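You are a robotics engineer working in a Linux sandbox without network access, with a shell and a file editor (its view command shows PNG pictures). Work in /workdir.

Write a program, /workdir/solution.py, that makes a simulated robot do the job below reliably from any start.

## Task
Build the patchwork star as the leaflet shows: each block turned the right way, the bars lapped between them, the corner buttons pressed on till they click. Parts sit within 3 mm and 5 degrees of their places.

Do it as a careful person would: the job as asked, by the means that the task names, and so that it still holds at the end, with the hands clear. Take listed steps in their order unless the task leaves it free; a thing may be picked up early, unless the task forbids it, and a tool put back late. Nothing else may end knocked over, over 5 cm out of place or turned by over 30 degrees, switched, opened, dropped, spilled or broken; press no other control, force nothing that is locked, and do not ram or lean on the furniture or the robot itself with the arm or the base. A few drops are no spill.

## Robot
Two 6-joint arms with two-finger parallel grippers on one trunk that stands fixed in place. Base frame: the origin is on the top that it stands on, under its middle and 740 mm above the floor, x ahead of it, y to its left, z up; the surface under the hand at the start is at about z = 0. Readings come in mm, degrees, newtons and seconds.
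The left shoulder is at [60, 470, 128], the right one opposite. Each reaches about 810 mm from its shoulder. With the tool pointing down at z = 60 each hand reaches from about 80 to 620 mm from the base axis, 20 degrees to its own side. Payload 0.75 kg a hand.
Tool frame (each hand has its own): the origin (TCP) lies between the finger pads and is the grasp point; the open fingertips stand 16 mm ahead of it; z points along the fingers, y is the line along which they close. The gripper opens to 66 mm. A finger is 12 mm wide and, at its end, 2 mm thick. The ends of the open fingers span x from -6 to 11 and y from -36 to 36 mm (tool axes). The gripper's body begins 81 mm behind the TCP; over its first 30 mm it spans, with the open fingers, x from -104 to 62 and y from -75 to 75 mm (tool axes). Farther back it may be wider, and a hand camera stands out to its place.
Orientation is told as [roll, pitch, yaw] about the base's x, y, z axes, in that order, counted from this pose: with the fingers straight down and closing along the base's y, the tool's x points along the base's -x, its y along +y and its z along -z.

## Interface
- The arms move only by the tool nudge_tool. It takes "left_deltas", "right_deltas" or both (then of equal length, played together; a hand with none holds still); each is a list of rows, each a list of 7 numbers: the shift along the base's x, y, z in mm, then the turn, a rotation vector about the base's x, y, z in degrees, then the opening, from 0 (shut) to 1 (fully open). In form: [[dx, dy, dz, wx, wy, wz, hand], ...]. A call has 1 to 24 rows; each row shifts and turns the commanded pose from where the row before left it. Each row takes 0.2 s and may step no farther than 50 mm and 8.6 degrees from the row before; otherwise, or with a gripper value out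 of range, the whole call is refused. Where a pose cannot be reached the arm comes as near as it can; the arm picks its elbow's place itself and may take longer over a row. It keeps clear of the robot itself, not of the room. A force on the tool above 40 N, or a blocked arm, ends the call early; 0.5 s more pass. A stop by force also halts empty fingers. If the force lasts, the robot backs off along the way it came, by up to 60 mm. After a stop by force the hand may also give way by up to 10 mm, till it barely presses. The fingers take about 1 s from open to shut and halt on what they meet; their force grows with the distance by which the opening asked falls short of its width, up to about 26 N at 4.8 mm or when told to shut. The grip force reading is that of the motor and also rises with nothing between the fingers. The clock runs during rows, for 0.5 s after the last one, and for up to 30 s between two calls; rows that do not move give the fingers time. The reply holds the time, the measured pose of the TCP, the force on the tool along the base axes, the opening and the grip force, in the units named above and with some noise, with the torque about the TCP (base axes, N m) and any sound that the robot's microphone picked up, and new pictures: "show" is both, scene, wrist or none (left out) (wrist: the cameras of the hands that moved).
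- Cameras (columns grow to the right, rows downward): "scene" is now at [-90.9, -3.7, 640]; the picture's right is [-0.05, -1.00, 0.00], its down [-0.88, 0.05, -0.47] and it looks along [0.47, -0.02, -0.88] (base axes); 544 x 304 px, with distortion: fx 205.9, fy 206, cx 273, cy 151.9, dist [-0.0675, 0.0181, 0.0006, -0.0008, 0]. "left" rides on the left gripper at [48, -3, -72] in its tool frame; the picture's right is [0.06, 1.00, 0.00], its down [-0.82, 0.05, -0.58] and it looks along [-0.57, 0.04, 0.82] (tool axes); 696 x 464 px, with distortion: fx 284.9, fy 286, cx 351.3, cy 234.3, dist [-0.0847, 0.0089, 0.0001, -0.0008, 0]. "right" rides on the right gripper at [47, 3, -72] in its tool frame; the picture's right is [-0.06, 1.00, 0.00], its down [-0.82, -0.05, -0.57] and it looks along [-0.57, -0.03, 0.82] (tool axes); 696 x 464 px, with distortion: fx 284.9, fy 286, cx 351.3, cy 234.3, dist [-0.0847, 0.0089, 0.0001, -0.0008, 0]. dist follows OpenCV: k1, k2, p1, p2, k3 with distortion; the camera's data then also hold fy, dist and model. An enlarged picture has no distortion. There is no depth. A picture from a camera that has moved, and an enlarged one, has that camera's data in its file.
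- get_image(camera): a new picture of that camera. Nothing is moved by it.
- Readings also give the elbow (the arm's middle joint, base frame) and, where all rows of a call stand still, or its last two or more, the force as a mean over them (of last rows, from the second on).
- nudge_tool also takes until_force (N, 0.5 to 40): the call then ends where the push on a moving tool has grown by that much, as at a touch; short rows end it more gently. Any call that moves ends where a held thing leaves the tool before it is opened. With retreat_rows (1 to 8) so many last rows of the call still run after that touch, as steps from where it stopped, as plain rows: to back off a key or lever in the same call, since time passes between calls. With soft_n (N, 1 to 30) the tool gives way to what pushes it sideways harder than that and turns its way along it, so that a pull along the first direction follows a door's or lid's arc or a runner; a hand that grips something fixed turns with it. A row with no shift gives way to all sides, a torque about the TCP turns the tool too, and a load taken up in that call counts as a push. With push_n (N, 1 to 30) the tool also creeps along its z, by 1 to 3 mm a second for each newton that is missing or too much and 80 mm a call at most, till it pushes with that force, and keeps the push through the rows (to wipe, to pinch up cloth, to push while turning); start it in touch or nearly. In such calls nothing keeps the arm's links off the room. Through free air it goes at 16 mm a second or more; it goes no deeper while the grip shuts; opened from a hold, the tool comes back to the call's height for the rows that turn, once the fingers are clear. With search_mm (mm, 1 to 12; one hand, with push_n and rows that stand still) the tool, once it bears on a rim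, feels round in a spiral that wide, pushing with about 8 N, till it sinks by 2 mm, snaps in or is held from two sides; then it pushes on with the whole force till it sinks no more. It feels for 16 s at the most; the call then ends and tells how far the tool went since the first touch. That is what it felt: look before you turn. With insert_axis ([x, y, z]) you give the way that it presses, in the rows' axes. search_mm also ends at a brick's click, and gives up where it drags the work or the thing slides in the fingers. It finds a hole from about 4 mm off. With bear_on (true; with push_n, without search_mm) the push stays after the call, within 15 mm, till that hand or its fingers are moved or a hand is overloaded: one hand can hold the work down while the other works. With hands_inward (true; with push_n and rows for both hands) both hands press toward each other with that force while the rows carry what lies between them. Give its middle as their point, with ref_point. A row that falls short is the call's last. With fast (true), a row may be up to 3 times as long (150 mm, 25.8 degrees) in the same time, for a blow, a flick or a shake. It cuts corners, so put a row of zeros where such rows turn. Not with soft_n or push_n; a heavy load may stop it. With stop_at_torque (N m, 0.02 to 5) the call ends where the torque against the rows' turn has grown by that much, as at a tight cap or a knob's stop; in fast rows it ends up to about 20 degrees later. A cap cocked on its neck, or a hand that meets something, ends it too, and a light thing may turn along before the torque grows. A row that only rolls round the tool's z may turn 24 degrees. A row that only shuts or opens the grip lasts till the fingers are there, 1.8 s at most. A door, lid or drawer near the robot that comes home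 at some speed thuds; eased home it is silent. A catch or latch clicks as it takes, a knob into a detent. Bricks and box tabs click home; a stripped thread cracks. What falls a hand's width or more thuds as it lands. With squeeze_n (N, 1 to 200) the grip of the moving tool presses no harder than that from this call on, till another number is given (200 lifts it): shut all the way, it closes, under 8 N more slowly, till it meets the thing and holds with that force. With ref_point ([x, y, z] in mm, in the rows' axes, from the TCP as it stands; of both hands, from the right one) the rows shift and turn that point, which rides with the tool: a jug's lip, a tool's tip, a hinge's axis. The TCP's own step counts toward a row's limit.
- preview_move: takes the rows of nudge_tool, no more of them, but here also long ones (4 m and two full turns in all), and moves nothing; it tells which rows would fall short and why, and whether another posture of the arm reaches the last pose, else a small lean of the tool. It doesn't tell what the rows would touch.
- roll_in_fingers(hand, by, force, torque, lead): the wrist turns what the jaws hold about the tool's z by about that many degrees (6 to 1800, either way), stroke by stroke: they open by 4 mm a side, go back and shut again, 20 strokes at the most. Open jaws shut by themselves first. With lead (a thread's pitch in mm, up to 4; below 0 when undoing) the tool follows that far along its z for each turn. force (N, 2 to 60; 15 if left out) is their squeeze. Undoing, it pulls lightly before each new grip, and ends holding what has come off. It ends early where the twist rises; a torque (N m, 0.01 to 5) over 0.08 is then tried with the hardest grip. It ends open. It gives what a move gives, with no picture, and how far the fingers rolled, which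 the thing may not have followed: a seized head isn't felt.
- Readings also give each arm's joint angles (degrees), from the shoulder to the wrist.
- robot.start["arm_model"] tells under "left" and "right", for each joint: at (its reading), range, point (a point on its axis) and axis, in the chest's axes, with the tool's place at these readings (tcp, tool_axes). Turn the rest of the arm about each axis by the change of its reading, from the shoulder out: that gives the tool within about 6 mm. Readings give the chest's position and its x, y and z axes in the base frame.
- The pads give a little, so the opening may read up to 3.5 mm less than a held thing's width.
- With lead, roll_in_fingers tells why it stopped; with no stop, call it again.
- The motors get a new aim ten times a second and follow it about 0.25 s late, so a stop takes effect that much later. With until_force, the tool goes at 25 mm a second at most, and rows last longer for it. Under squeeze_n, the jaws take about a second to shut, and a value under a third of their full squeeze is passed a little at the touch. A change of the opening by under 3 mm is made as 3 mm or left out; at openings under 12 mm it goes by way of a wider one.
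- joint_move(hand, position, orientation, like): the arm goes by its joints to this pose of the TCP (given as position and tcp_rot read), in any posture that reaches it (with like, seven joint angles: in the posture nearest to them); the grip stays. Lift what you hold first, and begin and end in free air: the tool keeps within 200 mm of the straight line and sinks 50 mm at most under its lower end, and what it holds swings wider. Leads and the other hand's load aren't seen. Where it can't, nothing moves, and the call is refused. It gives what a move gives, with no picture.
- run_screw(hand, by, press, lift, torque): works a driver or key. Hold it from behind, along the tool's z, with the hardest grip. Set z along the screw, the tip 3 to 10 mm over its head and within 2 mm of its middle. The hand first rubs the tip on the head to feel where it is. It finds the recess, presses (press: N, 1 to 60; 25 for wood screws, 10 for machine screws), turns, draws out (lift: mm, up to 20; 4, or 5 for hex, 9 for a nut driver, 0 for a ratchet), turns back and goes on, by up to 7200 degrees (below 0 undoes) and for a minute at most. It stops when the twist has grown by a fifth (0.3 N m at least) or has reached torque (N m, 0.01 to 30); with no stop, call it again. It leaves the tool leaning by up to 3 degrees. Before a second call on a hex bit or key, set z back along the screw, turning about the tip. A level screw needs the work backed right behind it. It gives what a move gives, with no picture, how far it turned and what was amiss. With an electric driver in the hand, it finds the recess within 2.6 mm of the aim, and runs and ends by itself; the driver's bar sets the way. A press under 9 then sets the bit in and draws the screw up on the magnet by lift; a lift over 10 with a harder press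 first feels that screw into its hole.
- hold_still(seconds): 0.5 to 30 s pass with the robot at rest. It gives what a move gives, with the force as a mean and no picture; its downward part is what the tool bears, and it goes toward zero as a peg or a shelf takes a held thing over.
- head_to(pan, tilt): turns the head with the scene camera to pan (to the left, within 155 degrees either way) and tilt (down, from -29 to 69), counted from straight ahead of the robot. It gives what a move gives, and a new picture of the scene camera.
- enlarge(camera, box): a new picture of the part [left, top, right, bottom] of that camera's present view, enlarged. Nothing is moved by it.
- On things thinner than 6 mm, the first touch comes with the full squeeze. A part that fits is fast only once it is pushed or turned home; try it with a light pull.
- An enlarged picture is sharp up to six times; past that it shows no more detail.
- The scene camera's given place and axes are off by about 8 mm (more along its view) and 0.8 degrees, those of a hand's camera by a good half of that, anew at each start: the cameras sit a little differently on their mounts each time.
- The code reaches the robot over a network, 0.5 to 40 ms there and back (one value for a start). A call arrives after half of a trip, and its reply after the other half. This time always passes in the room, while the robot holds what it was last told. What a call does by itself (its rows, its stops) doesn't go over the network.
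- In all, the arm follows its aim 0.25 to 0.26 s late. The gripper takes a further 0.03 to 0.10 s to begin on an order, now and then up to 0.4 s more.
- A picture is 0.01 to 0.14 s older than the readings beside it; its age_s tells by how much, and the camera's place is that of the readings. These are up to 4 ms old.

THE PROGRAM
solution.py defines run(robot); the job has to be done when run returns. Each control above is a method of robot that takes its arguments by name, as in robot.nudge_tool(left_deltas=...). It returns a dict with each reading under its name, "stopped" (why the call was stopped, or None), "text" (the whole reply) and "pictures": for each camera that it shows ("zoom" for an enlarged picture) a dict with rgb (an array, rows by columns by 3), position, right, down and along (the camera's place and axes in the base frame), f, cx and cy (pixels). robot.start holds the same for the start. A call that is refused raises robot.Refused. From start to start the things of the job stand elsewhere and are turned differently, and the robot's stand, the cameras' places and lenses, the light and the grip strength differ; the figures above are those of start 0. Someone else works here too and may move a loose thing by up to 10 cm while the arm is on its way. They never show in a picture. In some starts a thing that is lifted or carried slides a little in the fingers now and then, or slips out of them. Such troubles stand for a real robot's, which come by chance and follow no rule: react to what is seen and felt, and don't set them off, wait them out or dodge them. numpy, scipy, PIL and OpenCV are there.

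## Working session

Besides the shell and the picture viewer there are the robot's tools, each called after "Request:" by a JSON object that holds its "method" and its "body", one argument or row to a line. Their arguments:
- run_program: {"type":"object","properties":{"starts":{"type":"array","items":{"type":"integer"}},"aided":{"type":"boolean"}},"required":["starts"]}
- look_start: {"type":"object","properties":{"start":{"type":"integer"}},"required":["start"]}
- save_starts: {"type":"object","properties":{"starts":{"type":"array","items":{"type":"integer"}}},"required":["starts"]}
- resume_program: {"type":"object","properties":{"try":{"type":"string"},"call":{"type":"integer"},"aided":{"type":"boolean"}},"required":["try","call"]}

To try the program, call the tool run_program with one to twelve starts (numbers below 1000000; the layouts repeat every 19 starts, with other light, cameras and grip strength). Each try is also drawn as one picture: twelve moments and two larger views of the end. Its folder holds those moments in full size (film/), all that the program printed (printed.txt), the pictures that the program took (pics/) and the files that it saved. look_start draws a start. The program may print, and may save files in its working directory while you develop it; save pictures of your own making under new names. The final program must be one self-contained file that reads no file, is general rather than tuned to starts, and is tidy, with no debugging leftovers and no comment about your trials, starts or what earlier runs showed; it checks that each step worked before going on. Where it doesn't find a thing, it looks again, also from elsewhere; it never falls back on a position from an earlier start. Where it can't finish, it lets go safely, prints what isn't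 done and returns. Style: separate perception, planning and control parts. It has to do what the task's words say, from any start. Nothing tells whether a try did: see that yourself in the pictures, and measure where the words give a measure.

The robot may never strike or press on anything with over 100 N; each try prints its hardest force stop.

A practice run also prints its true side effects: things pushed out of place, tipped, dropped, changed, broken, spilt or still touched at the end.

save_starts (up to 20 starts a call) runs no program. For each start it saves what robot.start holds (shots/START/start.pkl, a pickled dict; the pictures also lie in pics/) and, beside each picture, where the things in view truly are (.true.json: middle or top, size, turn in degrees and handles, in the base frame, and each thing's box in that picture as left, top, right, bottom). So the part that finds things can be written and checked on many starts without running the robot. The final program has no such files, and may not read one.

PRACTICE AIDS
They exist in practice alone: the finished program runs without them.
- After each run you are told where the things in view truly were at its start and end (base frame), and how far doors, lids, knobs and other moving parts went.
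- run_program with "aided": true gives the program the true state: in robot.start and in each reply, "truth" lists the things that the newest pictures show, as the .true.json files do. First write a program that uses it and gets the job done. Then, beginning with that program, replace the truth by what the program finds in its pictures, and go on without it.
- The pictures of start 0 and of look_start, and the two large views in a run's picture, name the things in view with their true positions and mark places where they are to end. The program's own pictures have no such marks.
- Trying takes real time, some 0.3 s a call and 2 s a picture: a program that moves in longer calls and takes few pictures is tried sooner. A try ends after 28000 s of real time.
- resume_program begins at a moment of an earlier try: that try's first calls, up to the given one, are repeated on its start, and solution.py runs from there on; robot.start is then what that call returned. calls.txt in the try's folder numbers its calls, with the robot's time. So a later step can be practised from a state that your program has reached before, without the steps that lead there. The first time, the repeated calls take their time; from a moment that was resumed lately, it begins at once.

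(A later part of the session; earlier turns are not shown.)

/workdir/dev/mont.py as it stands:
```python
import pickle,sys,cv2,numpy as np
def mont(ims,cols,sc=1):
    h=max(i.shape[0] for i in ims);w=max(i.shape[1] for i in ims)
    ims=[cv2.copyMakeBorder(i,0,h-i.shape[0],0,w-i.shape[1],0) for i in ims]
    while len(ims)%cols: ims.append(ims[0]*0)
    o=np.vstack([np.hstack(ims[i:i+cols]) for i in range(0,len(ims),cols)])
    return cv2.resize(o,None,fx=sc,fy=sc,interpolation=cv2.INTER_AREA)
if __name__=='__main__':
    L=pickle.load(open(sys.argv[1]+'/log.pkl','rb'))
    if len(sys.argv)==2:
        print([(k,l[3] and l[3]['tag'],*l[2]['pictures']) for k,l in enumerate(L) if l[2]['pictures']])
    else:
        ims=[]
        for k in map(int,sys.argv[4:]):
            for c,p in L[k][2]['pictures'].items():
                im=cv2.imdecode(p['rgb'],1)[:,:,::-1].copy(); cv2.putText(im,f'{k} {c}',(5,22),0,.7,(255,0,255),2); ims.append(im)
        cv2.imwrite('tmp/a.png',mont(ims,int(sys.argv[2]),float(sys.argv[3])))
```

```bash
cd /workdir; ls; ls src dev tmp runs; cat src/00_head.py src/10_geom.py
```

```text
dev
pics
runs
shots
solution.py
src
start0
tmp
dev:
e1.py
e2.py
e3.py
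e4.py
e5.py
e6.py
kin.py
lib.py
mont.py
plot.py
rec.py
trk.py
x2.py
xlib.py

runs:
002_start1
003_start0
004_start0
005_start0
005_start1
005_start10
005_start7
006_start0
007_start0
007_start1
007_start7
008_start0
008_start1
008_start2
008_start3
008_start4
008_start5
008_start6
008_start7
008_start8
008_start9
009_start0
009_start1
009_start2

src:
00_head.py
10_geom.py
20_models.py
30_vision.py
35_find.py

tmp:
a.png
an1.py
an2.py
an3.py
an4.py
an5.py
an6.py
an7.py
b.png
c.png
cal.pkl
cal1.py
cal2.py
cal3.py
calviews.pkl
col1.py
det1.py
fing.py
fit1.py
fit2.py
fit3.py
fit4.py
geo1.py
m.py
prof.py
ramp.pkl
scenes0.png
scenes1.png
t.py
views.pkl
"""Builds the patchwork star: nine blocks, three light bars, four dark bars and four buttons.

Parts of this file: geometry, models of the parts, perception, planning, control, and the job itself.
Lengths are in mm and angles in degrees; poses are 4 x 4 matrices.
"""
import itertools
from dataclasses import dataclass, field

import cv2
import numpy as np
from scipy.optimize import least_squares, linear_sum_assignment
from scipy.spatial.transform import Rotation

# ======================================================================================
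# Geometry
# ======================================================================================

HANDS = ("left", "right")
UP = np.array([0.0, 0.0, 1.0])
FINGERS_DOWN = np.diag([-1.0, 1.0, -1.0])


def rotation(vector):
    return cv2.Rodrigues(np.radians(np.asarray(vector, float)))[0]


def rotation_vector(matrix):
    return Rotation.from_matrix(matrix).as_rotvec(degrees=True)


def pose(position=(0, 0, 0), matrix=None):
    result = np.eye(4)
    result[:3, 3] = position
    if matrix is not None:
        result[:3, :3] = matrix
    return result


def level_pose(x, y, z=0.0, yaw=0.0):
    return pose((x, y, z), rotation((0, 0, yaw)))


def tool_pose(position, yaw, lean):
    """Fingers down and turned by yaw; a positive lean brings the hand's camera over the fingertips."""
    return pose(position, rotation((0, 0, yaw)) @ rotation((0, lean, 0)) @ FINGERS_DOWN)


def inverse(transform):
    back = transform[:3, :3].T
    return pose(-back @ transform[:3, 3], back)


def carry(transform, points):
    return np.asarray(points, float) @ transform[:3, :3].T + transform[:3, 3]


def twist_pose(twist):
    return pose(twist[:3], rotation(twist[3:]))


def pose_twist(transform):
    return np.r_[transform[:3, 3], rotation_vector(transform[:3, :3])]


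def shifted(transform, shift):
    return pose(shift) @ transform


def wrap(angle, period=360.0):
    return (angle + period / 2) % period - period / 2


def yaw_of(transform):
    return float(np.degrees(np.arctan2(transform[1, 0], transform[0, 0])))


def tilt_of(transform):
    return float(np.degrees(np.arccos(np.clip(transform[2, 2], -1, 1))))


def nearest_rotation(matrix):
    left, _, right = np.linalg.svd(matrix)
    return left @ right


class Kinematics:
    """Closed-form model of one arm; q holds waist, shoulder, elbow and the three wrist joints."""

    JOINTS = [0, 1, 3, 4, 5, 6]

    def __init__(self, start, hand):
        model = start["arm_model"][hand]
        points = np.array(model["point"], float)
        self.sign = np.sign(model["axis"][0][2])
        self.shoulder = points[1] + np.round(start["chest position"])
        self.limits = np.array(model["range"], float)[self.JOINTS]
        upper = points[3] - points[1]
        self.upper = np.linalg.norm(upper)
        self.fore = np.linalg.norm(points[5] - points[3])
        self.hand = np.linalg.norm(np.array(model["tcp"]) - points[5])
        azimuth = np.radians(self.sign * model["at"][0])
        outward = upper[:2] @ [np.cos(azimuth), np.sin(azimuth)]
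        self.bend = np.degrees(np.arctan2(outward, upper[2])) - model["at"][1]

    def chain(self, q):
        """Returns the elbow, the wrist's middle and the tool's pose."""
        waist = rotation((0, 0, self.sign * q[0]))
        elbow = self.shoulder + self.upper * (waist @ rotation((0, q[1] + self.bend, 0)))[:, 2]
        forearm = waist @ rotation((0, q[1] + q[2], 0))
        wrist = elbow + self.fore * forearm[:, 2]
        tool = (forearm @ rotation((0, 0, self.sign * q[3])) @ rotation((0, q[4], 0))
                @ rotation((0, 0, self.sign * q[5])))
        return elbow, wrist, pose(wrist + self.hand * tool[:, 2], tool)

    def forward(self, q):
        return self.chain(q)[2]

    def solve(self, tool):
        """Joint angles with the elbow up and the wrist bent downward, or None out of reach."""
        x, y, z = tool[:3, 3] - self.hand * tool[:3, 2] - self.shoulder
        reach = np.sqrt(x * x + y * y + z * z)
        cosine = (reach ** 2 - self.upper ** 2 - self.fore ** 2) / (2 * self.upper * self.fore)
        if abs(cosine) >= 1:
            return None
        knee = np.arccos(cosine)
        upper = np.arctan2(np.hypot(x, y), z) - np.arctan2(self.fore * np.sin(knee), self.upper + self.fore * cosine)
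        azimuth, upper, knee = np.degrees([np.arctan2(y, x), upper, knee])
        w = (rotation((0, 0, azimuth)) @ rotation((0, upper + knee, 0))).T @ tool[:3, :3]
        roll, pitch, spin = np.degrees([np.arctan2(w[1, 2], w[0, 2]), np.arccos(np.clip(w[2, 2], -1, 1)),
                                        np.arctan2(w[2, 1], -w[2, 0])])
        return np.array([self.sign * azimuth, upper - self.bend, knee + self.bend,
                         self.sign * roll, pitch, self.sign * spin])

    def jacobian(self, q):
        """Shift and turn of the tool, in base axes, for one degree of each joint."""
        here = self.forward(q)
        columns = []
        for step in np.eye(6) * 0.01:
            there = self.forward(q + step)
            columns.append(np.r_[there[:3, 3] - here[:3, 3], rotation_vector(there[:3, :3] @ here[:3, :3].T)])
        return np.array(columns).T / 0.01

    def margin(self, q):
        """Degrees left to the nearest joint limit, stretched elbow or straight wrist."""
        if q is None:
            return -np.inf
        return min((q - self.limits[:, 0]).min(), (self.limits[:, 1] - q).min(),
                   q[2] - self.bend - 12, q[4] - 10, 100 - abs(q[3]))

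    def read(self, reply, hand):
        """Joint angles, finer than their own readings, from all readings of the arm together."""
        angles = np.array(reply[hand + "_joint angles"], float)[self.JOINTS]
        turn = Rotation.from_euler("xyz", reply[hand + "_tcp_rot"], degrees=True).as_matrix() @ FINGERS_DOWN

        def misfit(q):
            elbow, _, tool = self.chain(q)
            return np.r_[tool[:3, 3] - reply[hand + "_position"], 0.7 * (elbow - reply[hand + "_elbow"]),
                         2 * rotation_vector(tool[:3, :3] @ turn.T), 2 * (q - angles)]

        here = misfit(angles)
        slopes = np.array([misfit(angles + step) - here for step in np.eye(6) * 0.01]).T / 0.01
        return angles - np.linalg.lstsq(slopes, here, rcond=None)[0]

    def route(self, q_from, q_to, fractions):
        """Joint angles on a way that swings the wrist round the shoulder and keeps a held thing level."""
        ends = [self.chain(q) for q in (q_from, q_to)]
        polar = [np.array([np.hypot(*(wrist - self.shoulder)[:2]), np.radians(self.sign * q[0]), wrist[2]])
                 for (_, wrist, _), q in zip(ends, (q_from, q_to))]
        first, last = (tool[:3, :3] for _, _, tool in ends)
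        rough = self.sign * ((q_to[0] - q_from[0]) - (q_to[5] - q_from[5]))
        exact = np.degrees(np.arctan2(last[1, 1], last[0, 1]) - np.arctan2(first[1, 1], first[0, 1]))
        yaw = rough + wrap(exact - rough)
        rest = rotation_vector(first.T @ rotation((0, 0, -yaw)) @ last)
        way = []
        for t in fractions:
            radius, azimuth, height = polar[0] + t * (polar[1] - polar[0])
            turn = rotation((0, 0, yaw * t)) @ first @ rotation(rest * t)
            wrist = np.r_[self.shoulder[:2] + radius * np.array([np.cos(azimuth), np.sin(azimuth)]), height]
            way.append(self.solve(pose(wrist + self.hand * turn[:, 2], turn)))
        return way
```

```bash
cd /workdir; cat src/20_models.py src/30_vision.py
```

```text
# ======================================================================================
# Models of the parts and of the finished star
# ======================================================================================

PITCH = 71.0
PLATE = 12.0
STUD = 8.0
BLOCK_HALF, BLOCK_HEIGHT = 27.0, 18.0
BAR_HALF_LENGTH, BAR_HALF_WIDTH, BAR_HEIGHT, LAP = 114.5, 8.0, 28.0, 14.0
BUTTON_RADIUS, BUTTON_HEIGHT = 11.0, 14.0
PIN_RADIUS, HOLE_RADIUS = 2.9, 3.6
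SHORT_PIN_TOP, TALL_PIN_TOP = PLATE + 11.5, PLATE + 36.5
RIM = 1.5 * PITCH


class Shape:
    """A union of boxes and upright cylinders, with sample points along its edges and markings.

    A box is (low corner, high corner), a cylinder (x, y, radius, bottom, top), a ring (x, y, radius, z)
    and a line (one end, other end). Outer edges are rounded with the given radius.
    """

    def __init__(self, boxes=(), cylinders=(), rings=(), lines=(), rounding=0.0, step=3.0):
        self.boxes = np.array(boxes, float).reshape(-1, 2, 3)
        self.cylinders = np.array(cylinders, float).reshape(-1, 5)
        self.rounding = rounding
        edges = [edge for box in self.boxes for edge in self._box_edges(box, step)]
        for x, y, radius, bottom, top in self.cylinders:
            edges += self._circle(x, y, radius, top, UP, step) + self._circle(x, y, radius, bottom, -UP, step)
        for x, y, radius, z in rings:
            edges += self._circle(x, y, radius, z, 0 * UP, step)
        for first, last in np.array(lines, float).reshape(-1, 2, 3):
            length = np.linalg.norm(last - first)
            edges += [(point, (last - first) / length, 0 * UP, 0 * UP)
                      for point in np.linspace(first, last, int(length / step))]
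        self.points, self.tangents, self.faces_a, self.faces_b = np.array(edges).transpose(1, 0, 2)

    def _box_edges(self, box, step):
        for axis in range(3):
            along, a, b = np.roll(np.eye(3), -axis, axis=0)
            count = max(1, int(np.ptp(box[:, axis]) / step))
            places = box[0, axis] + (np.arange(count) + 0.5) / count * np.ptp(box[:, axis])
            for i, j in itertools.product((0, 1), repeat=2):
                points = places[:, None] * along + a * box[i] + b * box[j]
                filled = sum(self._in_boxes(points + 0.05 * (u * a + v * b)).astype(int)
                             for u in (-1, 1) for v in (-1, 1))
                for point in points[filled == 1]:
                    yield point, along, (2 * i - 1) * a, (2 * j - 1) * b

    @staticmethod
    def _circle(x, y, radius, z, face, step):
        angles = np.linspace(0, 2 * np.pi, max(12, int(2 * np.pi * radius / step)), endpoint=False)
        spokes = np.c_[np.cos(angles), np.sin(angles), 0 * angles]
        return [(radius * spoke + (x, y, z), np.cross(UP, spoke), abs(face[2]) * spoke, face) for spoke in spokes]

    def _in_boxes(self, points):
        return ((points[:, None] > self.boxes[:, 0]) & (points[:, None] < self.boxes[:, 1])).all(2).any(1)

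    def outline(self, eye):
        """Points of the edges that face the eye, where they appear from there, and their tangents."""
        a = ((eye - self.points) * self.faces_a).sum(1, keepdims=True)
        b = ((eye - self.points) * self.faces_b).sum(1, keepdims=True)
        bulge = np.where(a * b < 0, abs(b) * self.faces_a + abs(a) * self.faces_b, self.faces_a + self.faces_b)
        bulge /= np.linalg.norm(bulge, axis=1, keepdims=True) + 1e-9
        points = [self.points + self.rounding * (bulge - self.faces_a - self.faces_b)]
        sharp, tangents = [self.points], [self.tangents]
        for x, y, radius, bottom, top in self.cylinders:
            toward = eye[:2] - (x, y)
            opening = np.arccos(min(1.0, radius / (np.linalg.norm(toward) + 1e-9)))
            heights = np.linspace(bottom, top, 8)[1:-1, None] * UP
            for angle in np.arctan2(toward[1], toward[0]) + np.array([-opening, opening]):
                flank = heights + (x + radius * np.cos(angle), y + radius * np.sin(angle), 0)
                points, sharp, tangents = points + [flank], sharp + [flank], tangents + [np.tile(UP, (6, 1))]
        facing = ~self.hides(eye, np.vstack(sharp))
        return np.vstack(points)[facing], np.vstack(tangents)[facing]

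    def hides(self, eye, points, shrink=0.1):
        """Tells for each point whether the shape stands between it and the eye."""
        rays = points - eye
        rays = np.where(abs(rays) < 1e-9, 1e-9, rays)
        hidden = np.zeros(len(points), bool)
        for low, high in self.boxes:
            a, b = (low + shrink - eye) / rays, (high - shrink - eye) / rays
            enter, leave = np.minimum(a, b).max(1), np.maximum(a, b).min(1)
            hidden |= (enter < leave) & (enter < 1) & (leave > 0)
        for x, y, radius, bottom, top in self.cylinders:
            origin = eye[:2] - (x, y)
            square, linear = (rays[:, :2] ** 2).sum(1), rays[:, :2] @ origin
            root = np.sqrt(np.maximum(linear ** 2 - square * (origin @ origin - (radius - shrink) ** 2), 0))
            a, b = (bottom + shrink - eye[2]) / rays[:, 2], (top - shrink - eye[2]) / rays[:, 2]
            enter = np.maximum((-linear - root) / square, np.minimum(a, b))
            leave = np.minimum((-linear + root) / square, np.maximum(a, b))
            hidden |= (enter < leave) & (enter < 1) & (leave > 0)
        return hidden

    def distance(self, points):
        """Distance of each point from the shape; below zero inside."""
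        excess = [np.maximum(low - points, points - high) for low, high in self.boxes]
        excess += [np.c_[np.linalg.norm(points[:, :2] - (x, y), axis=1) - radius,
                         np.maximum(bottom - points[:, 2], points[:, 2] - top)]
                   for x, y, radius, bottom, top in self.cylinders]
        return np.min([np.linalg.norm(np.maximum(e, 0), axis=1) + np.minimum(e.max(1), 0) for e in excess], axis=0)


def slab(x, y, half_x, half_y, bottom, top):
    return (x - half_x, y - half_y, bottom), (x + half_x, y + half_y, top)


def bar_boxes(y, bottom, notches_up):
    beam, teeth = (bottom, bottom + LAP) if notches_up else (bottom + LAP, bottom)
    return ([slab(0, y, BAR_HALF_LENGTH, BAR_HALF_WIDTH, beam, beam + LAP)]
            + [slab(i * PITCH, y, BLOCK_HALF, BAR_HALF_WIDTH, teeth, teeth + LAP) for i in (-1, 0, 1)])


def board_shape():
    """The board's fixed bar runs along its x axis, on its +y side."""
    studs = [slab(i * PITCH, j * PITCH, 10, 10, PLATE, PLATE + STUD) for i in (-1, 0, 1) for j in (-1, 0, 1)]
    pins = [(i * RIM, j * PITCH / 2, PIN_RADIUS, PLATE - 1, SHORT_PIN_TOP) for i in (-1, 1) for j in (-1, 1)]
    pins += [(i * RIM, j * RIM, PIN_RADIUS, PLATE - 1 + LAP * (j > 0), TALL_PIN_TOP) for i in (-1, 1) for j in (-1, 1)]
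    return Shape([slab(0, 0, 122, 122, 3, PLATE)] + studs + bar_boxes(RIM, PLATE, True), pins, rounding=0.5)


def block_shape(split):
    """The coloured half of a split block points to its corner at +x, +y."""
    end = BLOCK_HALF - 3
    return Shape([slab(0, 0, BLOCK_HALF, BLOCK_HALF, 0, BLOCK_HEIGHT)], rounding=1.5, step=2.0,
                 lines=[((-end, end, BLOCK_HEIGHT), (end, -end, BLOCK_HEIGHT))] * split)


def bar_shape(notches_up):
    holes = [(i * RIM, 0, HOLE_RADIUS, LAP if notches_up else BAR_HEIGHT) for i in (-1, 1)]
    return Shape(bar_boxes(0, 0, notches_up), rings=holes, rounding=0.8)



# Colours as (log red/green, log blue/green, log brightness) against the grey table, with their tolerances.
COLOURS = {
    "grey": ((0.0, 0.0, -0.15), (0.035, 0.04, 0.3)),
    "cream": ((0.04, -0.1, 0.36), (0.035, 0.05, 0.16)),
    "board": ((0.11, -0.23, 0.22), (0.035, 0.045, 0.3)),
    "light": ((0.18, -0.31, 0.0), (0.035, 0.045, 0.3)),
    "dark": ((0.3, -0.25, -0.7), (0.07, 0.07, 0.28)),
    "red": ((0.8, -0.06, -0.5), (0.22, 0.06, 0.35)),
    "teal": ((-0.65, 0.0, -0.4), (0.22, 0.06, 0.35)),
    "yellow": ((0.21, -0.9, -0.15), (0.05, 0.2, 0.35)),
}
UNSEEN = 1 << len(COLOURS)


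def colour_bits(*names):
    return sum(1 << list(COLOURS).index(name) for name in set(names))


def lattice(xs, ys, zs):
    return np.stack(np.meshgrid(xs, ys, zs, indexing="ij"), axis=-1).reshape(-1, 3).astype(float)


class Kind:
    """A sort of part: its shape, the turn after which it looks the same, and the colours it shows."""

    def __init__(self, name, family, shape, half_size, height, symmetry, colours):
        self.name, self.family, self.shape, self.symmetry = name, family, shape, symmetry
        self.half_size, self.height = np.array(half_size, float), height
        self.colours = colour_bits(*colours)
        xs, ys = (np.linspace(3 - half, half - 3, int(np.clip(half / 4.5, 2, 14))) for half in half_size)
        probes = lattice(xs, ys, (4, height - 1))
        if family == "bar":
            probes = lattice(xs, ys, (4, LAP - 1, LAP + 1, height - 1))
        self.probes = probes[shape.distance(probes) < 0]
        self.paint = np.full(len(self.probes), self.colours)
        if "cream" in colours and family == "block" and symmetry == 360:
            top, across = self.probes[:, 2] > height / 2, self.probes[:, :2].sum(1)
            self.paint[top & (across > 3)] = colour_bits(colours[0])
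            self.paint[top & (across < -3)] = colour_bits("cream")
        around = lattice(*(np.linspace(-half - 10, half + 10, int(np.clip(half / 5, 4, 12))) for half in half_size), [0])
        self.halo = around[(abs(around[:, :2]) > self.half_size + 9).any(1)]


BLOCK_SIZE, BAR_SIZE = (BLOCK_HALF, BLOCK_HALF), (BAR_HALF_LENGTH, BAR_HALF_WIDTH)
TEAL = Kind("teal block", "block", block_shape(True), BLOCK_SIZE, BLOCK_HEIGHT, 360, ("teal", "cream"))
RED = Kind("red block", "block", block_shape(True), BLOCK_SIZE, BLOCK_HEIGHT, 360, ("red", "cream"))
YELLOW = Kind("yellow block", "block", block_shape(False), BLOCK_SIZE, BLOCK_HEIGHT, 90, ("yellow",))
LIGHT = Kind("light bar", "bar", bar_shape(True), BAR_SIZE, BAR_HEIGHT, 180, ("light",))
DARK = Kind("dark bar", "bar", bar_shape(False), BAR_SIZE, BAR_HEIGHT, 180, ("dark",))
BUTTON = Kind("button", "button", Shape(cylinders=[(0, 0, BUTTON_RADIUS, 0, BUTTON_HEIGHT)], rounding=1.0, step=1.5),
              (BUTTON_RADIUS, BUTTON_RADIUS), BUTTON_HEIGHT, 0, ("cream",))
BOARD = Kind("board", "board", board_shape(), (122, 122), PLATE, 90, ("board", "light"))
PARTS = (TEAL, RED, YELLOW, LIGHT, DARK, BUTTON)

# ======================================================================================
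# Perception: pictures and the fit of a shape's edges to them
# ======================================================================================


def camera_pose(data):
    return pose(data["position"], nearest_rotation(np.c_[data["right"], data["down"], data["along"]]))


def finger_corners(gap, side):
    """Corners of one finger's blade and of its root, in the tool's frame."""
    blade = ([(x, y, 16) for x in (-4, 8) for y in (0, 2)] + [(x, 0, -52) for x in (-12, 14)]
             + [(x, y, -46) for x in (-28, 30) for y in (9, 22)])
    root = [(x, y, z) for x, z in ((-28, -46), (29, -44), (29, -56), (18, -72), (-20, -72)) for y in (6, 24)]
    return [(np.array(corners) + (0, gap / 2, 0)) * (1, side, 1) for corners in (blade, root)]


class Picture:
    """A camera picture with its lens, its place in the room, and the bodies that block its view."""

    def __init__(self, data, place, blockers=()):
        self.rgb = data["rgb"]
        self.size = np.array(self.rgb.shape[1::-1])
        self.focal = np.array([data["f"], data.get("fy", data["f"])])
        self.middle = np.array([data["cx"], data["cy"]]) - 0.5
        self.distortion = np.array(data.get("dist", np.zeros(5)), float)
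        self.smooth = cv2.GaussianBlur(self.rgb.astype(np.float32), (0, 0), 0.6) + 12
        self.place = place
        self.shadows = [cv2.convexHull(self._slopes(corners).astype(np.float32))[:, 0] for corners in blockers]

    def _slopes(self, points):
        local = carry(inverse(self.place), points)
        return local[:, :2] / np.maximum(local[:, 2:], 1e-3)

    def project(self, points):
        x, y = self._slopes(points).T
        k1, k2, p1, p2, k3 = self.distortion
        square = np.minimum(x * x + y * y, 3.5)
        gain = 1 + square * (k1 + square * (k2 + square * k3))
        bent = np.c_[x * gain + 2 * p1 * x * y + p2 * (square + 2 * x * x),
                     y * gain + 2 * p2 * x * y + p1 * (square + 2 * y * y)]
        return bent * self.focal + self.middle

    def sees(self, points, margin=4):
        pixels, slopes = self.project(points), self._slopes(points)
        seen = (pixels > margin).all(1) & (pixels < self.size - 1 - margin).all(1)
        for hull in self.shadows:
            sides = np.roll(hull, -1, axis=0) - hull
            outward = np.c_[sides[:, 1], -sides[:, 0]] / np.linalg.norm(sides, axis=1, keepdims=True)
            seen &= (slopes @ outward.T - (hull * outward).sum(1)).max(1) > margin / self.focal[0]
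        return seen

    def sample(self, pixels):
        """Red, green and blue at a two-dimensional array of pixel places."""
        return cv2.remap(self.smooth, pixels.astype(np.float32), None, cv2.INTER_LINEAR,
                         borderMode=cv2.BORDER_REPLICATE)

    def edges_across(self, pixels, normals, reach):
        """Places and strengths of the steps in brightness or colour along each normal."""
        steps = np.arange(-reach - 1, reach + 1.01, 0.5)
        lines = pixels[:, None] + steps[:, None] * normals[:, None]
        sideways = normals[:, None, ::-1] * (1, -1)
        profile = sum(self.sample(lines + k * sideways) for k in (-1.5, 0, 1.5)) / 3
        change, colour = profile[:, 2:] - profile[:, :-2], profile[:, 1:-1]
        level = np.linalg.norm(colour, axis=2)
        light = (change * colour).sum(2) / level
        strength = np.sqrt(np.maximum(12 * (change ** 2).sum(2) - 11 * light ** 2, 0))
        before, here, after = strength[:, :-2], strength[:, 1:-1], strength[:, 2:]
        contrast = here / level[:, 1:-1]
        peak = (here > before) & (here >= after) & (contrast > 0.025)
        places = steps[2:-2] + 0.25 * (before - after) / np.minimum(before - 2 * here + after, -1e-9)
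        return np.where(peak, places, 0), np.where(peak, np.minimum(contrast / 0.12, 1), 0)


@dataclass
class Fit:
    place: np.ndarray
    points: np.ndarray
    quality: float = 0.0


def visible_edges(picture, pieces, place, others):
    """Edge points and tangents, in the room, of pieces (shape, pose) that ride on place."""
    eye = picture.place[:3, 3]
    bodies = [(shape, place @ local) for shape, local in pieces]
    points, tangents, owners = [], [], []
    for index, (shape, where) in enumerate(bodies):
        own_points, own_tangents = shape.outline(carry(inverse(where), eye))
        points.append(carry(where, own_points))
        tangents.append(own_tangents @ where[:3, :3].T)
        owners.append(np.full(len(own_points), index))
    points, tangents, owners = np.vstack(points), np.vstack(tangents), np.concatenate(owners)
    seen = picture.sees(points)
    for index, (shape, where) in enumerate(bodies + list(others)):
        back, open_ = inverse(where), seen & (owners != index)
        seen[open_] = ~shape.hides(carry(back, eye), carry(back, points[open_]), shrink=-0.3)
    return points[seen], tangents[seen]


def fit_edges(picture, pieces, guess, spread, others=(), reach=12):
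    """Moves pieces from a guessed pose till their edges lie on the picture's.

    spread is how far the guess may be off: three shifts along and three turns about its own axes.
    reach is how far, in pixels, edges are sought; others are (shape, pose) that may hide some.
    """
    twist, stiffness = np.zeros(6), np.diag(1 / np.array(spread, float) ** 2)
    for window, blurs in ((reach, np.geomspace(reach / 2, 1.5, 6)), (5, (2, 1.4, 1)), (3, (1, 0.7, 0.7))):
        place = guess @ twist_pose(twist)
        points, tangents = visible_edges(picture, pieces, place, others)
        if len(points) < 10:
            return Fit(guess, points)
        pixels, local = picture.project(points), carry(inverse(place), points)
        along = picture.project(points + 0.1 * tangents) - pixels
        normals = along[:, ::-1] * (-1, 1) / (np.linalg.norm(along, axis=1, keepdims=True) + 1e-12)
        found, strength = picture.edges_across(pixels, normals, window)
        slopes = np.array([((picture.project(carry(guess @ twist_pose(twist + step), local)) - pixels)
                            * normals).sum(1) for step in np.eye(6) * 0.01]).T / 0.01
        change = np.zeros(6)
        for blur in np.repeat(blurs, 3):
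            votes = strength * np.exp(-0.5 * ((found - (slopes @ change)[:, None]) / blur) ** 2)
            total = votes.sum(1)
            targets, trust = (votes * found).sum(1) / (total + 1e-12), total / (total + 0.2)
            weighted = slopes.T * trust / (2 * blur) ** 2
            change = np.linalg.solve(weighted @ slopes + stiffness, weighted @ targets - stiffness @ twist)
        twist = twist + change
    return Fit(guess @ twist_pose(twist), local, float(np.mean(trust > 0.4)))
```

```bash
cd /workdir; cat src/35_find.py; cat dev/lib.py dev/rec.py dev/x2.py dev/e5.py
```

```text
# ======================================================================================
# Perception: finding the parts by their colours
# ======================================================================================

CELL = 2.0
LAYER = 4.5
TABLE_X, TABLE_Y = np.arange(-80, 760, CELL), np.arange(-780, 780, CELL)


def table_colour(pictures):
    """The colour of the table in one camera: the commonest nearly grey one where the table should be."""
    spots = lattice(np.arange(80, 500, 8), np.arange(-520, 520, 8), [0])
    colours = np.vstack([picture.sample(picture.project(spots)[None])[0][picture.sees(spots)] for picture in pictures])
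    logs = np.log(colours)
    tints = logs[:, [0, 2]] - logs[:, [1]]
    centre, lit = np.zeros(2), logs.mean(1) > np.percentile(logs.mean(1), 90) - 0.8
    for radius in (0.16, 0.1, 0.06, 0.06):
        grey = lit & (np.linalg.norm(tints - centre, axis=1) < radius)
        centre = np.median(tints[grey], axis=0)
    return np.median(colours[grey], axis=0)


def colour_map(picture, white):
    """For each pixel, the bit of the colour that it most likely shows."""
    logs = np.log(cv2.GaussianBlur(picture.smooth, (0, 0), 0.7) / white).astype(np.float32)
    features = np.dstack([logs[..., 0] - logs[..., 1], logs[..., 2] - logs[..., 1], logs.mean(2)])
    costs = [(((features - np.float32(middle)) / np.float32(tolerance)) ** 2).sum(2) + 2 * np.log(tolerance).sum()
             for middle, tolerance in COLOURS.values()]
    return (1 << np.argmin(costs, axis=0)).astype(np.int16)


class ColourView:
    """The colours that a picture shows at points of the room."""

    def __init__(self, picture, white):
        self.picture = picture
        self.map = colour_map(picture, white)
        self.layers = {}

    def at(self, points):
        seen = self.picture.sees(points)
        columns, rows = np.round(self.picture.project(points[seen])).astype(int).T
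        bits = np.full(len(points), UNSEEN, np.int16)
        bits[seen] = self.map[rows, columns]
        return bits

    def layer(self, height):
        """The colours on a level grid over the table."""
        level = int(round(height / LAYER))
        if level not in self.layers:
            self.layers[level] = self.at(lattice(TABLE_X, TABLE_Y, [level * LAYER])).reshape(len(TABLE_X), -1)
        return self.layers[level]

    def likeness(self, kind, place):
        """The share of a part at this place that shows its colours."""
        bits = self.at(carry(place, kind.probes))
        return np.sum(bits & kind.paint > 0) / max(np.sum(bits != UNSEEN), 0.25 * len(bits))

    def shares(self, seeds, points, wanted):
        """For each grid cell in seeds, the share of points around it that show a wanted colour."""
        hits, seen = np.zeros(len(seeds)), np.zeros(len(seeds))
        for (x, y, z), bits in zip(points, wanted):
            found = self.layer(z).take(seeds + int(round(x / CELL)) * len(TABLE_Y) + int(round(y / CELL)), mode="clip")
            hits += found & bits > 0
            seen += found != UNSEEN
        return hits / np.maximum(seen, 0.7 * len(points))

    def candidates(self, kind, limit, allowed):
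        """Level poses on the table at which the colours suit the kind, best first."""
        stride = {"board": 4, "button": 1}.get(kind.family, 2)
        rows, columns = np.nonzero((self.layer(kind.height)[::stride, ::stride] != colour_bits("grey"))
                                   & (self.layer(4)[::stride, ::stride] & kind.colours > 0 if kind != BOARD else True))
        places = np.c_[TABLE_X[rows * stride], TABLE_Y[columns * stride]]
        keep = allowed(places)
        seeds, places = (stride * (rows * len(TABLE_Y) + columns))[keep], places[keep]
        best, best_yaw = np.zeros(len(seeds)), np.zeros(len(seeds))
        for yaw in np.arange(0, max(kind.symmetry, 1), 10 if kind.family == "block" else 3):
            turn = level_pose(0, 0, 0, yaw)
            body = self.shares(seeds, carry(turn, kind.probes), kind.paint)
            halo = self.shares(seeds, carry(turn, kind.halo), itertools.repeat(colour_bits("grey")))
            score = (body > 0.55) * (body + 0.4 * halo)
            best_yaw[score > best] = yaw
            best = np.maximum(best, score)
        poses = []
        while len(poses) < limit and len(best) and best.max() > 0:
            index = np.argmax(best)
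            poses.append(level_pose(*places[index], 0, best_yaw[index]))
            offsets = carry(inverse(poses[-1]), np.c_[places, 0 * best])[:, :2]
            best[(abs(offsets) < kind.half_size + 4).all(1)] = 0
        return poses


def on_table(places):
    return (places[:, 0] > 50) & (places[:, 0] < 640) & (abs(places[:, 1]) < 640)


def find_board(view, pieces):
    """The best fit of the board, with the pieces that it carries, anywhere on the table."""
    fits = []
    for guess in view.candidates(BOARD, 2, lambda places: on_table(places) & (abs(places[:, 1]) < 400)):
        for yaw in (0, 90, 180, 270):
            fits.append(fit_edges(view.picture, pieces, guess @ level_pose(0, 0, 0, yaw), (8, 8, 8, 0.8, 0.8, 3), reach=8))
    return max(fits, key=lambda fit: fit.quality, default=None)


def find_parts(view, kind, allowed, others=()):
    """Poses of the parts of one kind that lie on the table, each with a score."""
    found = []
    for guess in view.candidates(kind, 10, allowed):
        fit = fit_edges(view.picture, [(kind.shape, np.eye(4))], guess, (4, 4, 1, 0.3, 0.3, 5), others, reach=6)
        score = (fit.quality + view.likeness(kind, fit.place)) / 2
        found.append((score, kind, fit.place, fit.quality))
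    return found
import pickle,sys,glob,time,types
import numpy as np, cv2
src=''.join(open(f).read() for f in sorted(glob.glob('/workdir/src/*.py')))
exec(compile(src,'src','exec'),globals())
sys.path.insert(0,'/workdir/dev')
from mont import mont
np.set_printoptions(suppress=True,precision=2,linewidth=200)
def load(run): return pickle.load(open(f'/workdir/runs/{run}/log.pkl','rb'))
def pdata(entry,cam=None):
    ps=entry[2]['pictures']; p=dict(ps[cam or next(iter(ps))]); p['rgb']=cv2.imdecode(p['rgb'],1); return p
def canvas(pic,sc=1): return cv2.resize(pic.rgb[:,:,::-1],None,fx=sc,fy=sc,interpolation=cv2.INTER_CUBIC)
def dots(im,pic,P,col=(255,0,0),r=.9):
    sc=im.shape[1]/pic.size[0]
    for u in pic.project(P):
        if abs(u).max()<5000:
            p=((u+.5)*sc-.5)*16; cv2.circle(im,(int(p[0]),int(p[1])),int(r*16),col,-1,cv2.LINE_AA,4)
    return im
def shade(im,pic):
    sc=im.shape[1]/pic.size[0]
    for h in pic.shadows:
        s=np.vstack([np.linspace(a,b,60) for a,b in zip(h,np.roll(h,-1,0))]); dots(im,pic,carry(pic.place,np.c_[s,np.ones(len(s))]*50),(0,255,0),.7)
    return im
I4=np.eye(4)
def calib(st):
    x,M,B=pickle.load(open('/workdir/tmp/cal.pkl','rb'))[st]; return x,M,B
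def handpic(L,k,h,cal,cam=None):
    x,M,B=cal; K=Kinematics(L[0][2],h); o=x[12*HANDS.index(h):][:12]; r=L[k][2]
    T=K.forward(K.read(r,h)+o[:6]); C=T@M[h]@twist_pose(o[6:])
    return Picture(pdata(L[k],cam),C,[carry(T,c) for s in(-1,1) for c in finger_corners(r[h+'_finger_gap'],s)]),T
def residuals(pic,pieces,place,others=()):
    P,Tn=visible_edges(pic,pieces,place,others); px=pic.project(P); al=pic.project(P+.1*Tn)-px; n=al[:,::-1]*(-1,1)/np.linalg.norm(al,axis=1,keepdims=True)
    f,s=pic.edges_across(px,n,3); v=s*np.exp(-.5*(f/1.2)**2); t=v.sum(1)
    return P,(v*f).sum(1)/(t+1e-9),t/(t+.2),n
def show(pic,pieces,place,others=(),sc=2,im=None):
    P,r,w,n=residuals(pic,pieces,place,others); im=shade(canvas(pic,sc),pic) if im is None else im
    dots(im,pic,P[w>.4],(255,0,0)); dots(im,pic,P[w<=.4],(0,0,255)); return im
import pickle, time
class Rec:
    """development wrapper: logs every call"""
    def __init__(s,robot):
        s.robot=robot; s.start=robot.start; s.Refused=robot.Refused; s.t0=time.time(); s.tag=None
        s.log=[('start',{},s.strip(robot.start),None)]; s.extra=lambda:{}
    def strip(s,r):
        o={k:v for k,v in r.items() if k!='pictures'}
        o['pictures']={c:{k:(v if k!='rgb' else cv2.imencode('.png',v)[1]) for k,v in p.items()} for c,p in r.get('pictures',{}).items()}
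        return o
    def __getattr__(s,name):
        def f(**kw):
            r=getattr(s.robot,name)(**kw)
            s.log.append((name,kw,s.strip(r),dict(tag=s.tag,t=time.time()-s.t0,**s.extra())))
            return r
        return f
    def save(s): pickle.dump(s.log,open('log.pkl','wb')); print('real time',round(time.time()-s.t0))
np.set_printoptions(suppress=True,precision=2,linewidth=200)
OFF={0:{'left':[0.96,-0.3,0.76,-1.42,-2.33,3.72],'right':[-0.27,0.75,-0.81,-0.55,1.54,-2.15]}}
class A:
    def __init__(s,rb,h,off=np.zeros(6)):
        s.rb=rb;s.h=h;s.K=Kinematics(rb.start,h); s.q=s.K.read(rb.start,h); s.off=np.array(off); s.grip=1.; s.r=rb.start
        s.qc=s.K.solve(pose(rb.start[h+'_position'],FINGERS_DOWN))
    def send(s,qs,show='none',**kw):
        T=[s.K.forward(q) for q in [s.qc]+list(qs)]
        rows=[[*map(float,b[:3,3]-a[:3,3]),*map(float,rotation_vector(b[:3,:3]@a[:3,:3].T)),s.grip] for a,b in zip(T,T[1:])]
        s.qc=np.array(qs[-1]); s.rb.extra=lambda:dict(qc=np.array(qs),h=s.h)
        while rows:
            part,rows=rows[:24],rows[24:]
            s.r=r=s.rb.nudge_tool(**{s.h+'_deltas':part},show=show if not rows else 'none',**kw); s.q=s.K.read(r,s.h)
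            if r['stopped'] or 'out of reach' in r['text']:
                print(len(s.rb.log)-1,r['stopped'],[l for l in r['text'].split('\n') if 'reach' in l]); s.qc=s.q.copy(); return r
        return r
    def to(s,q,joint=False,**kw):
        for n in range(1,80):
            fr=np.arange(1,n+1)/n; qs=[s.qc+(q-s.qc)*f for f in fr] if joint else s.K.route(s.qc,q,fr); T=[s.K.forward(q) for q in [s.qc]+qs]
            if all(np.linalg.norm(b[:3,3]-a[:3,3])<35 and np.linalg.norm(rotation_vector(b[:3,:3]@a[:3,:3].T))<8.4 for a,b in zip(T,T[1:])): break
        return s.send(qs,**kw)
    def go(s,T,n=0,show='none',joint=False):
        q=s.K.solve(T); assert s.K.margin(q)>0,(s.h,T,q); q=q-s.off
        s.to(q,joint=joint,show=show if n==0 else 'none')
        for i in range(n): s.to(s.qc+(q-s.q),show=show if i==n-1 else 'none')
    def hand(s,g,show='none'): s.grip=g; s.send([s.qc]*3,show=show)
def mount_of(rb,a):
    pc=rb.start['pictures'][a.h]
    return inverse(a.K.forward(a.K.read(rb.start,a.h)))@pose(pc['position'],nearest_rotation(np.c_[pc['right'],pc['down'],pc['along']]))
BODY=np.array([[0,-36,16],[0,36,16],[-104,0,-100],[62,75,-81],[62,-75,-81],[-30,75,-81],[-30,-75,-81]])
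def cal_views(a,M,centre,n=7):
    c=[]
    ray=np.array([0,-.3,1.]); ray/=np.linalg.norm(ray)
    for yaw,lean,roll,d in itertools.product(range(-180,180,30),(0,20,40),(-25,0,25),(210,290)):
        R=rotation((0,0,yaw))@rotation((roll,0,0))@rotation((0,lean,0))@FINGERS_DOWN
        Rc=R@M[:3,:3]; T=pose(centre-Rc@ray*d-R@M[:3,3],R); q=a.K.solve(T)
        if a.K.margin(q)<6 or abs(q[5])>150: continue
        B=carry(T,BODY)
        if B[:,2].min()<100 or B[:,0].max()>centre[0]+110 or a.K.chain(q)[1][2]<300 or a.K.chain(q)[1][0]>centre[0]+80: continue
        c.append(q)
    c=np.array(c); w=np.array([1,1,1,1,1,.4]); ch=[np.argmin(np.linalg.norm((c-c.mean(0))*w,axis=1))]
    while len(ch)<n: ch.append(np.argmax(np.min([np.linalg.norm((c-c[i])*w,axis=1) for i in ch],0)))
    return [c[ch[0]]]+sorted(c[ch[1:]],key=lambda q:q[5])
def hover(a,p,z,yaws):
    best=max(((min(a.K.margin(q),20)-(0 if q is None else abs(q[5])/30),i,T) for i,(y,l) in enumerate(itertools.product(yaws,(25,0))) for T in [tool_pose((p[0],p[1],z),y,l)] for q in [a.K.solve(T)] if carry(T,BODY)[:,0].max()<530),default=None,key=lambda v:v[0])
    if best and best[0]>0: a.go(best[2],n=1,show='wrist')
def contact(rb,a):
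    a.grip=0
    for p in ((330,60),(150,150)):
        T=tool_pose((p[0],p[1],60),90,25 if p[0]>200 else 0)
        if p[0]>200: T=tool_pose((130,-90,60),90,25)
        a.go(shifted(T,(0,0,100))); a.go(T,n=1); rb.tag='press'; C=a.K.forward(a.qc)
        for k in range(1,24):
            r=a.send([a.K.solve(shifted(C,(0,0,-30-2*k)))]*3)
            if r['left_force'][2]>18 or r['stopped']: break
        C=a.K.forward(a.qc); C=shifted(C,(0,0,6))
        for ax in (0,1):
            rb.tag='slide%d'%ax
            for s in [*range(0,16,2),*range(16,-16,-2),*range(-16,1,2)]:
                a.send([a.K.solve(shifted(C,np.eye(3)[ax]*s))]*2)
        rb.tag='up'
        for k in range(1,14): a.send([a.K.solve(shifted(C,(0,0,3*k)))]*3)
        a.go(shifted(T,(0,0,100)))
def profile(rb,a):
    sc=rb.start['pictures']['scene']; P=np.array([300,-60,300.]); v=P-sc['position']+[0,90,0]; v/=np.linalg.norm(v)
    z=np.array([0,-1.,0]); z-=v*(z@v); z/=np.linalg.norm(z); a.grip=.8
    for y in (v,np.cross(z,v),-np.cross(z,v)):
        T=pose(P,np.c_[np.cross(y,z),y,z]); q=a.K.solve(T); print(q)
        if q is None or (q<a.K.limits[:,0]).any() or (q>a.K.limits[:,1]).any(): continue
        a.to(q-a.off,joint=True); rb.tag='profile'; rb.enlarge(camera='scene',box=[170,15,330,105])
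    a.to(a.K.solve(tool_pose((250,380,220),0,0)),joint=True)
def run(robot):
    rb=Rec(robot)
    try:
        zero=abs(robot.start['left_position'][0]-338.6)<.2 and abs(robot.start['left_position'][1]-95.8)<.2
        arms=[A(rb,h) for h in HANDS]
        park=lambda a:a.go(tool_pose((250,380*(1 if a.h=='left' else -1),220),0,0))
        for a in arms: park(a)
        rb.tag='scene'; rb.get_image(camera='scene')
        rb.enlarge(camera='scene',box=[100,65,372,217]); rb.enlarge(camera='scene',box=[210,65,482,217])
        rb.tag='card'; rb.enlarge(camera='scene',box=[110,0,382,152])
        tr=robot.start['truth']; tr=tr['things'] if isinstance(tr,dict) else tr
        if isinstance(tr,dict): tr=tr['scene']
        b=[t for t in tr if 'board' in t['name']][0]; centre=np.array([*b['centre'][:2],10.])
        for a in arms:
            rb.tag=('view',a.h)
            for q in cal_views(a,mount_of(rb,a),centre): a.to(q,show='wrist',joint=True)
            a.go(tool_pose((210,(60 if a.h=='left' else -60),200),0,0)); rb.tag=('hover',a.h)
            hover(a,(210,centre[1]),90,range(-180,180,45))
            for t in [t for t in tr if ('block' if a.h=='left' else 'bar') in t['name']][::3 if a.h=='left' else 2]:
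                hover(a,t['centre'],95,[t['yaw']+k for k in range(0,360,90 if a.h=='left' else 180)])
            park(a)
        if zero:
            arms[0].off=np.array(OFF[0]['left']); contact(rb,arms[0]); profile(rb,arms[0])
    finally: rb.save()
```

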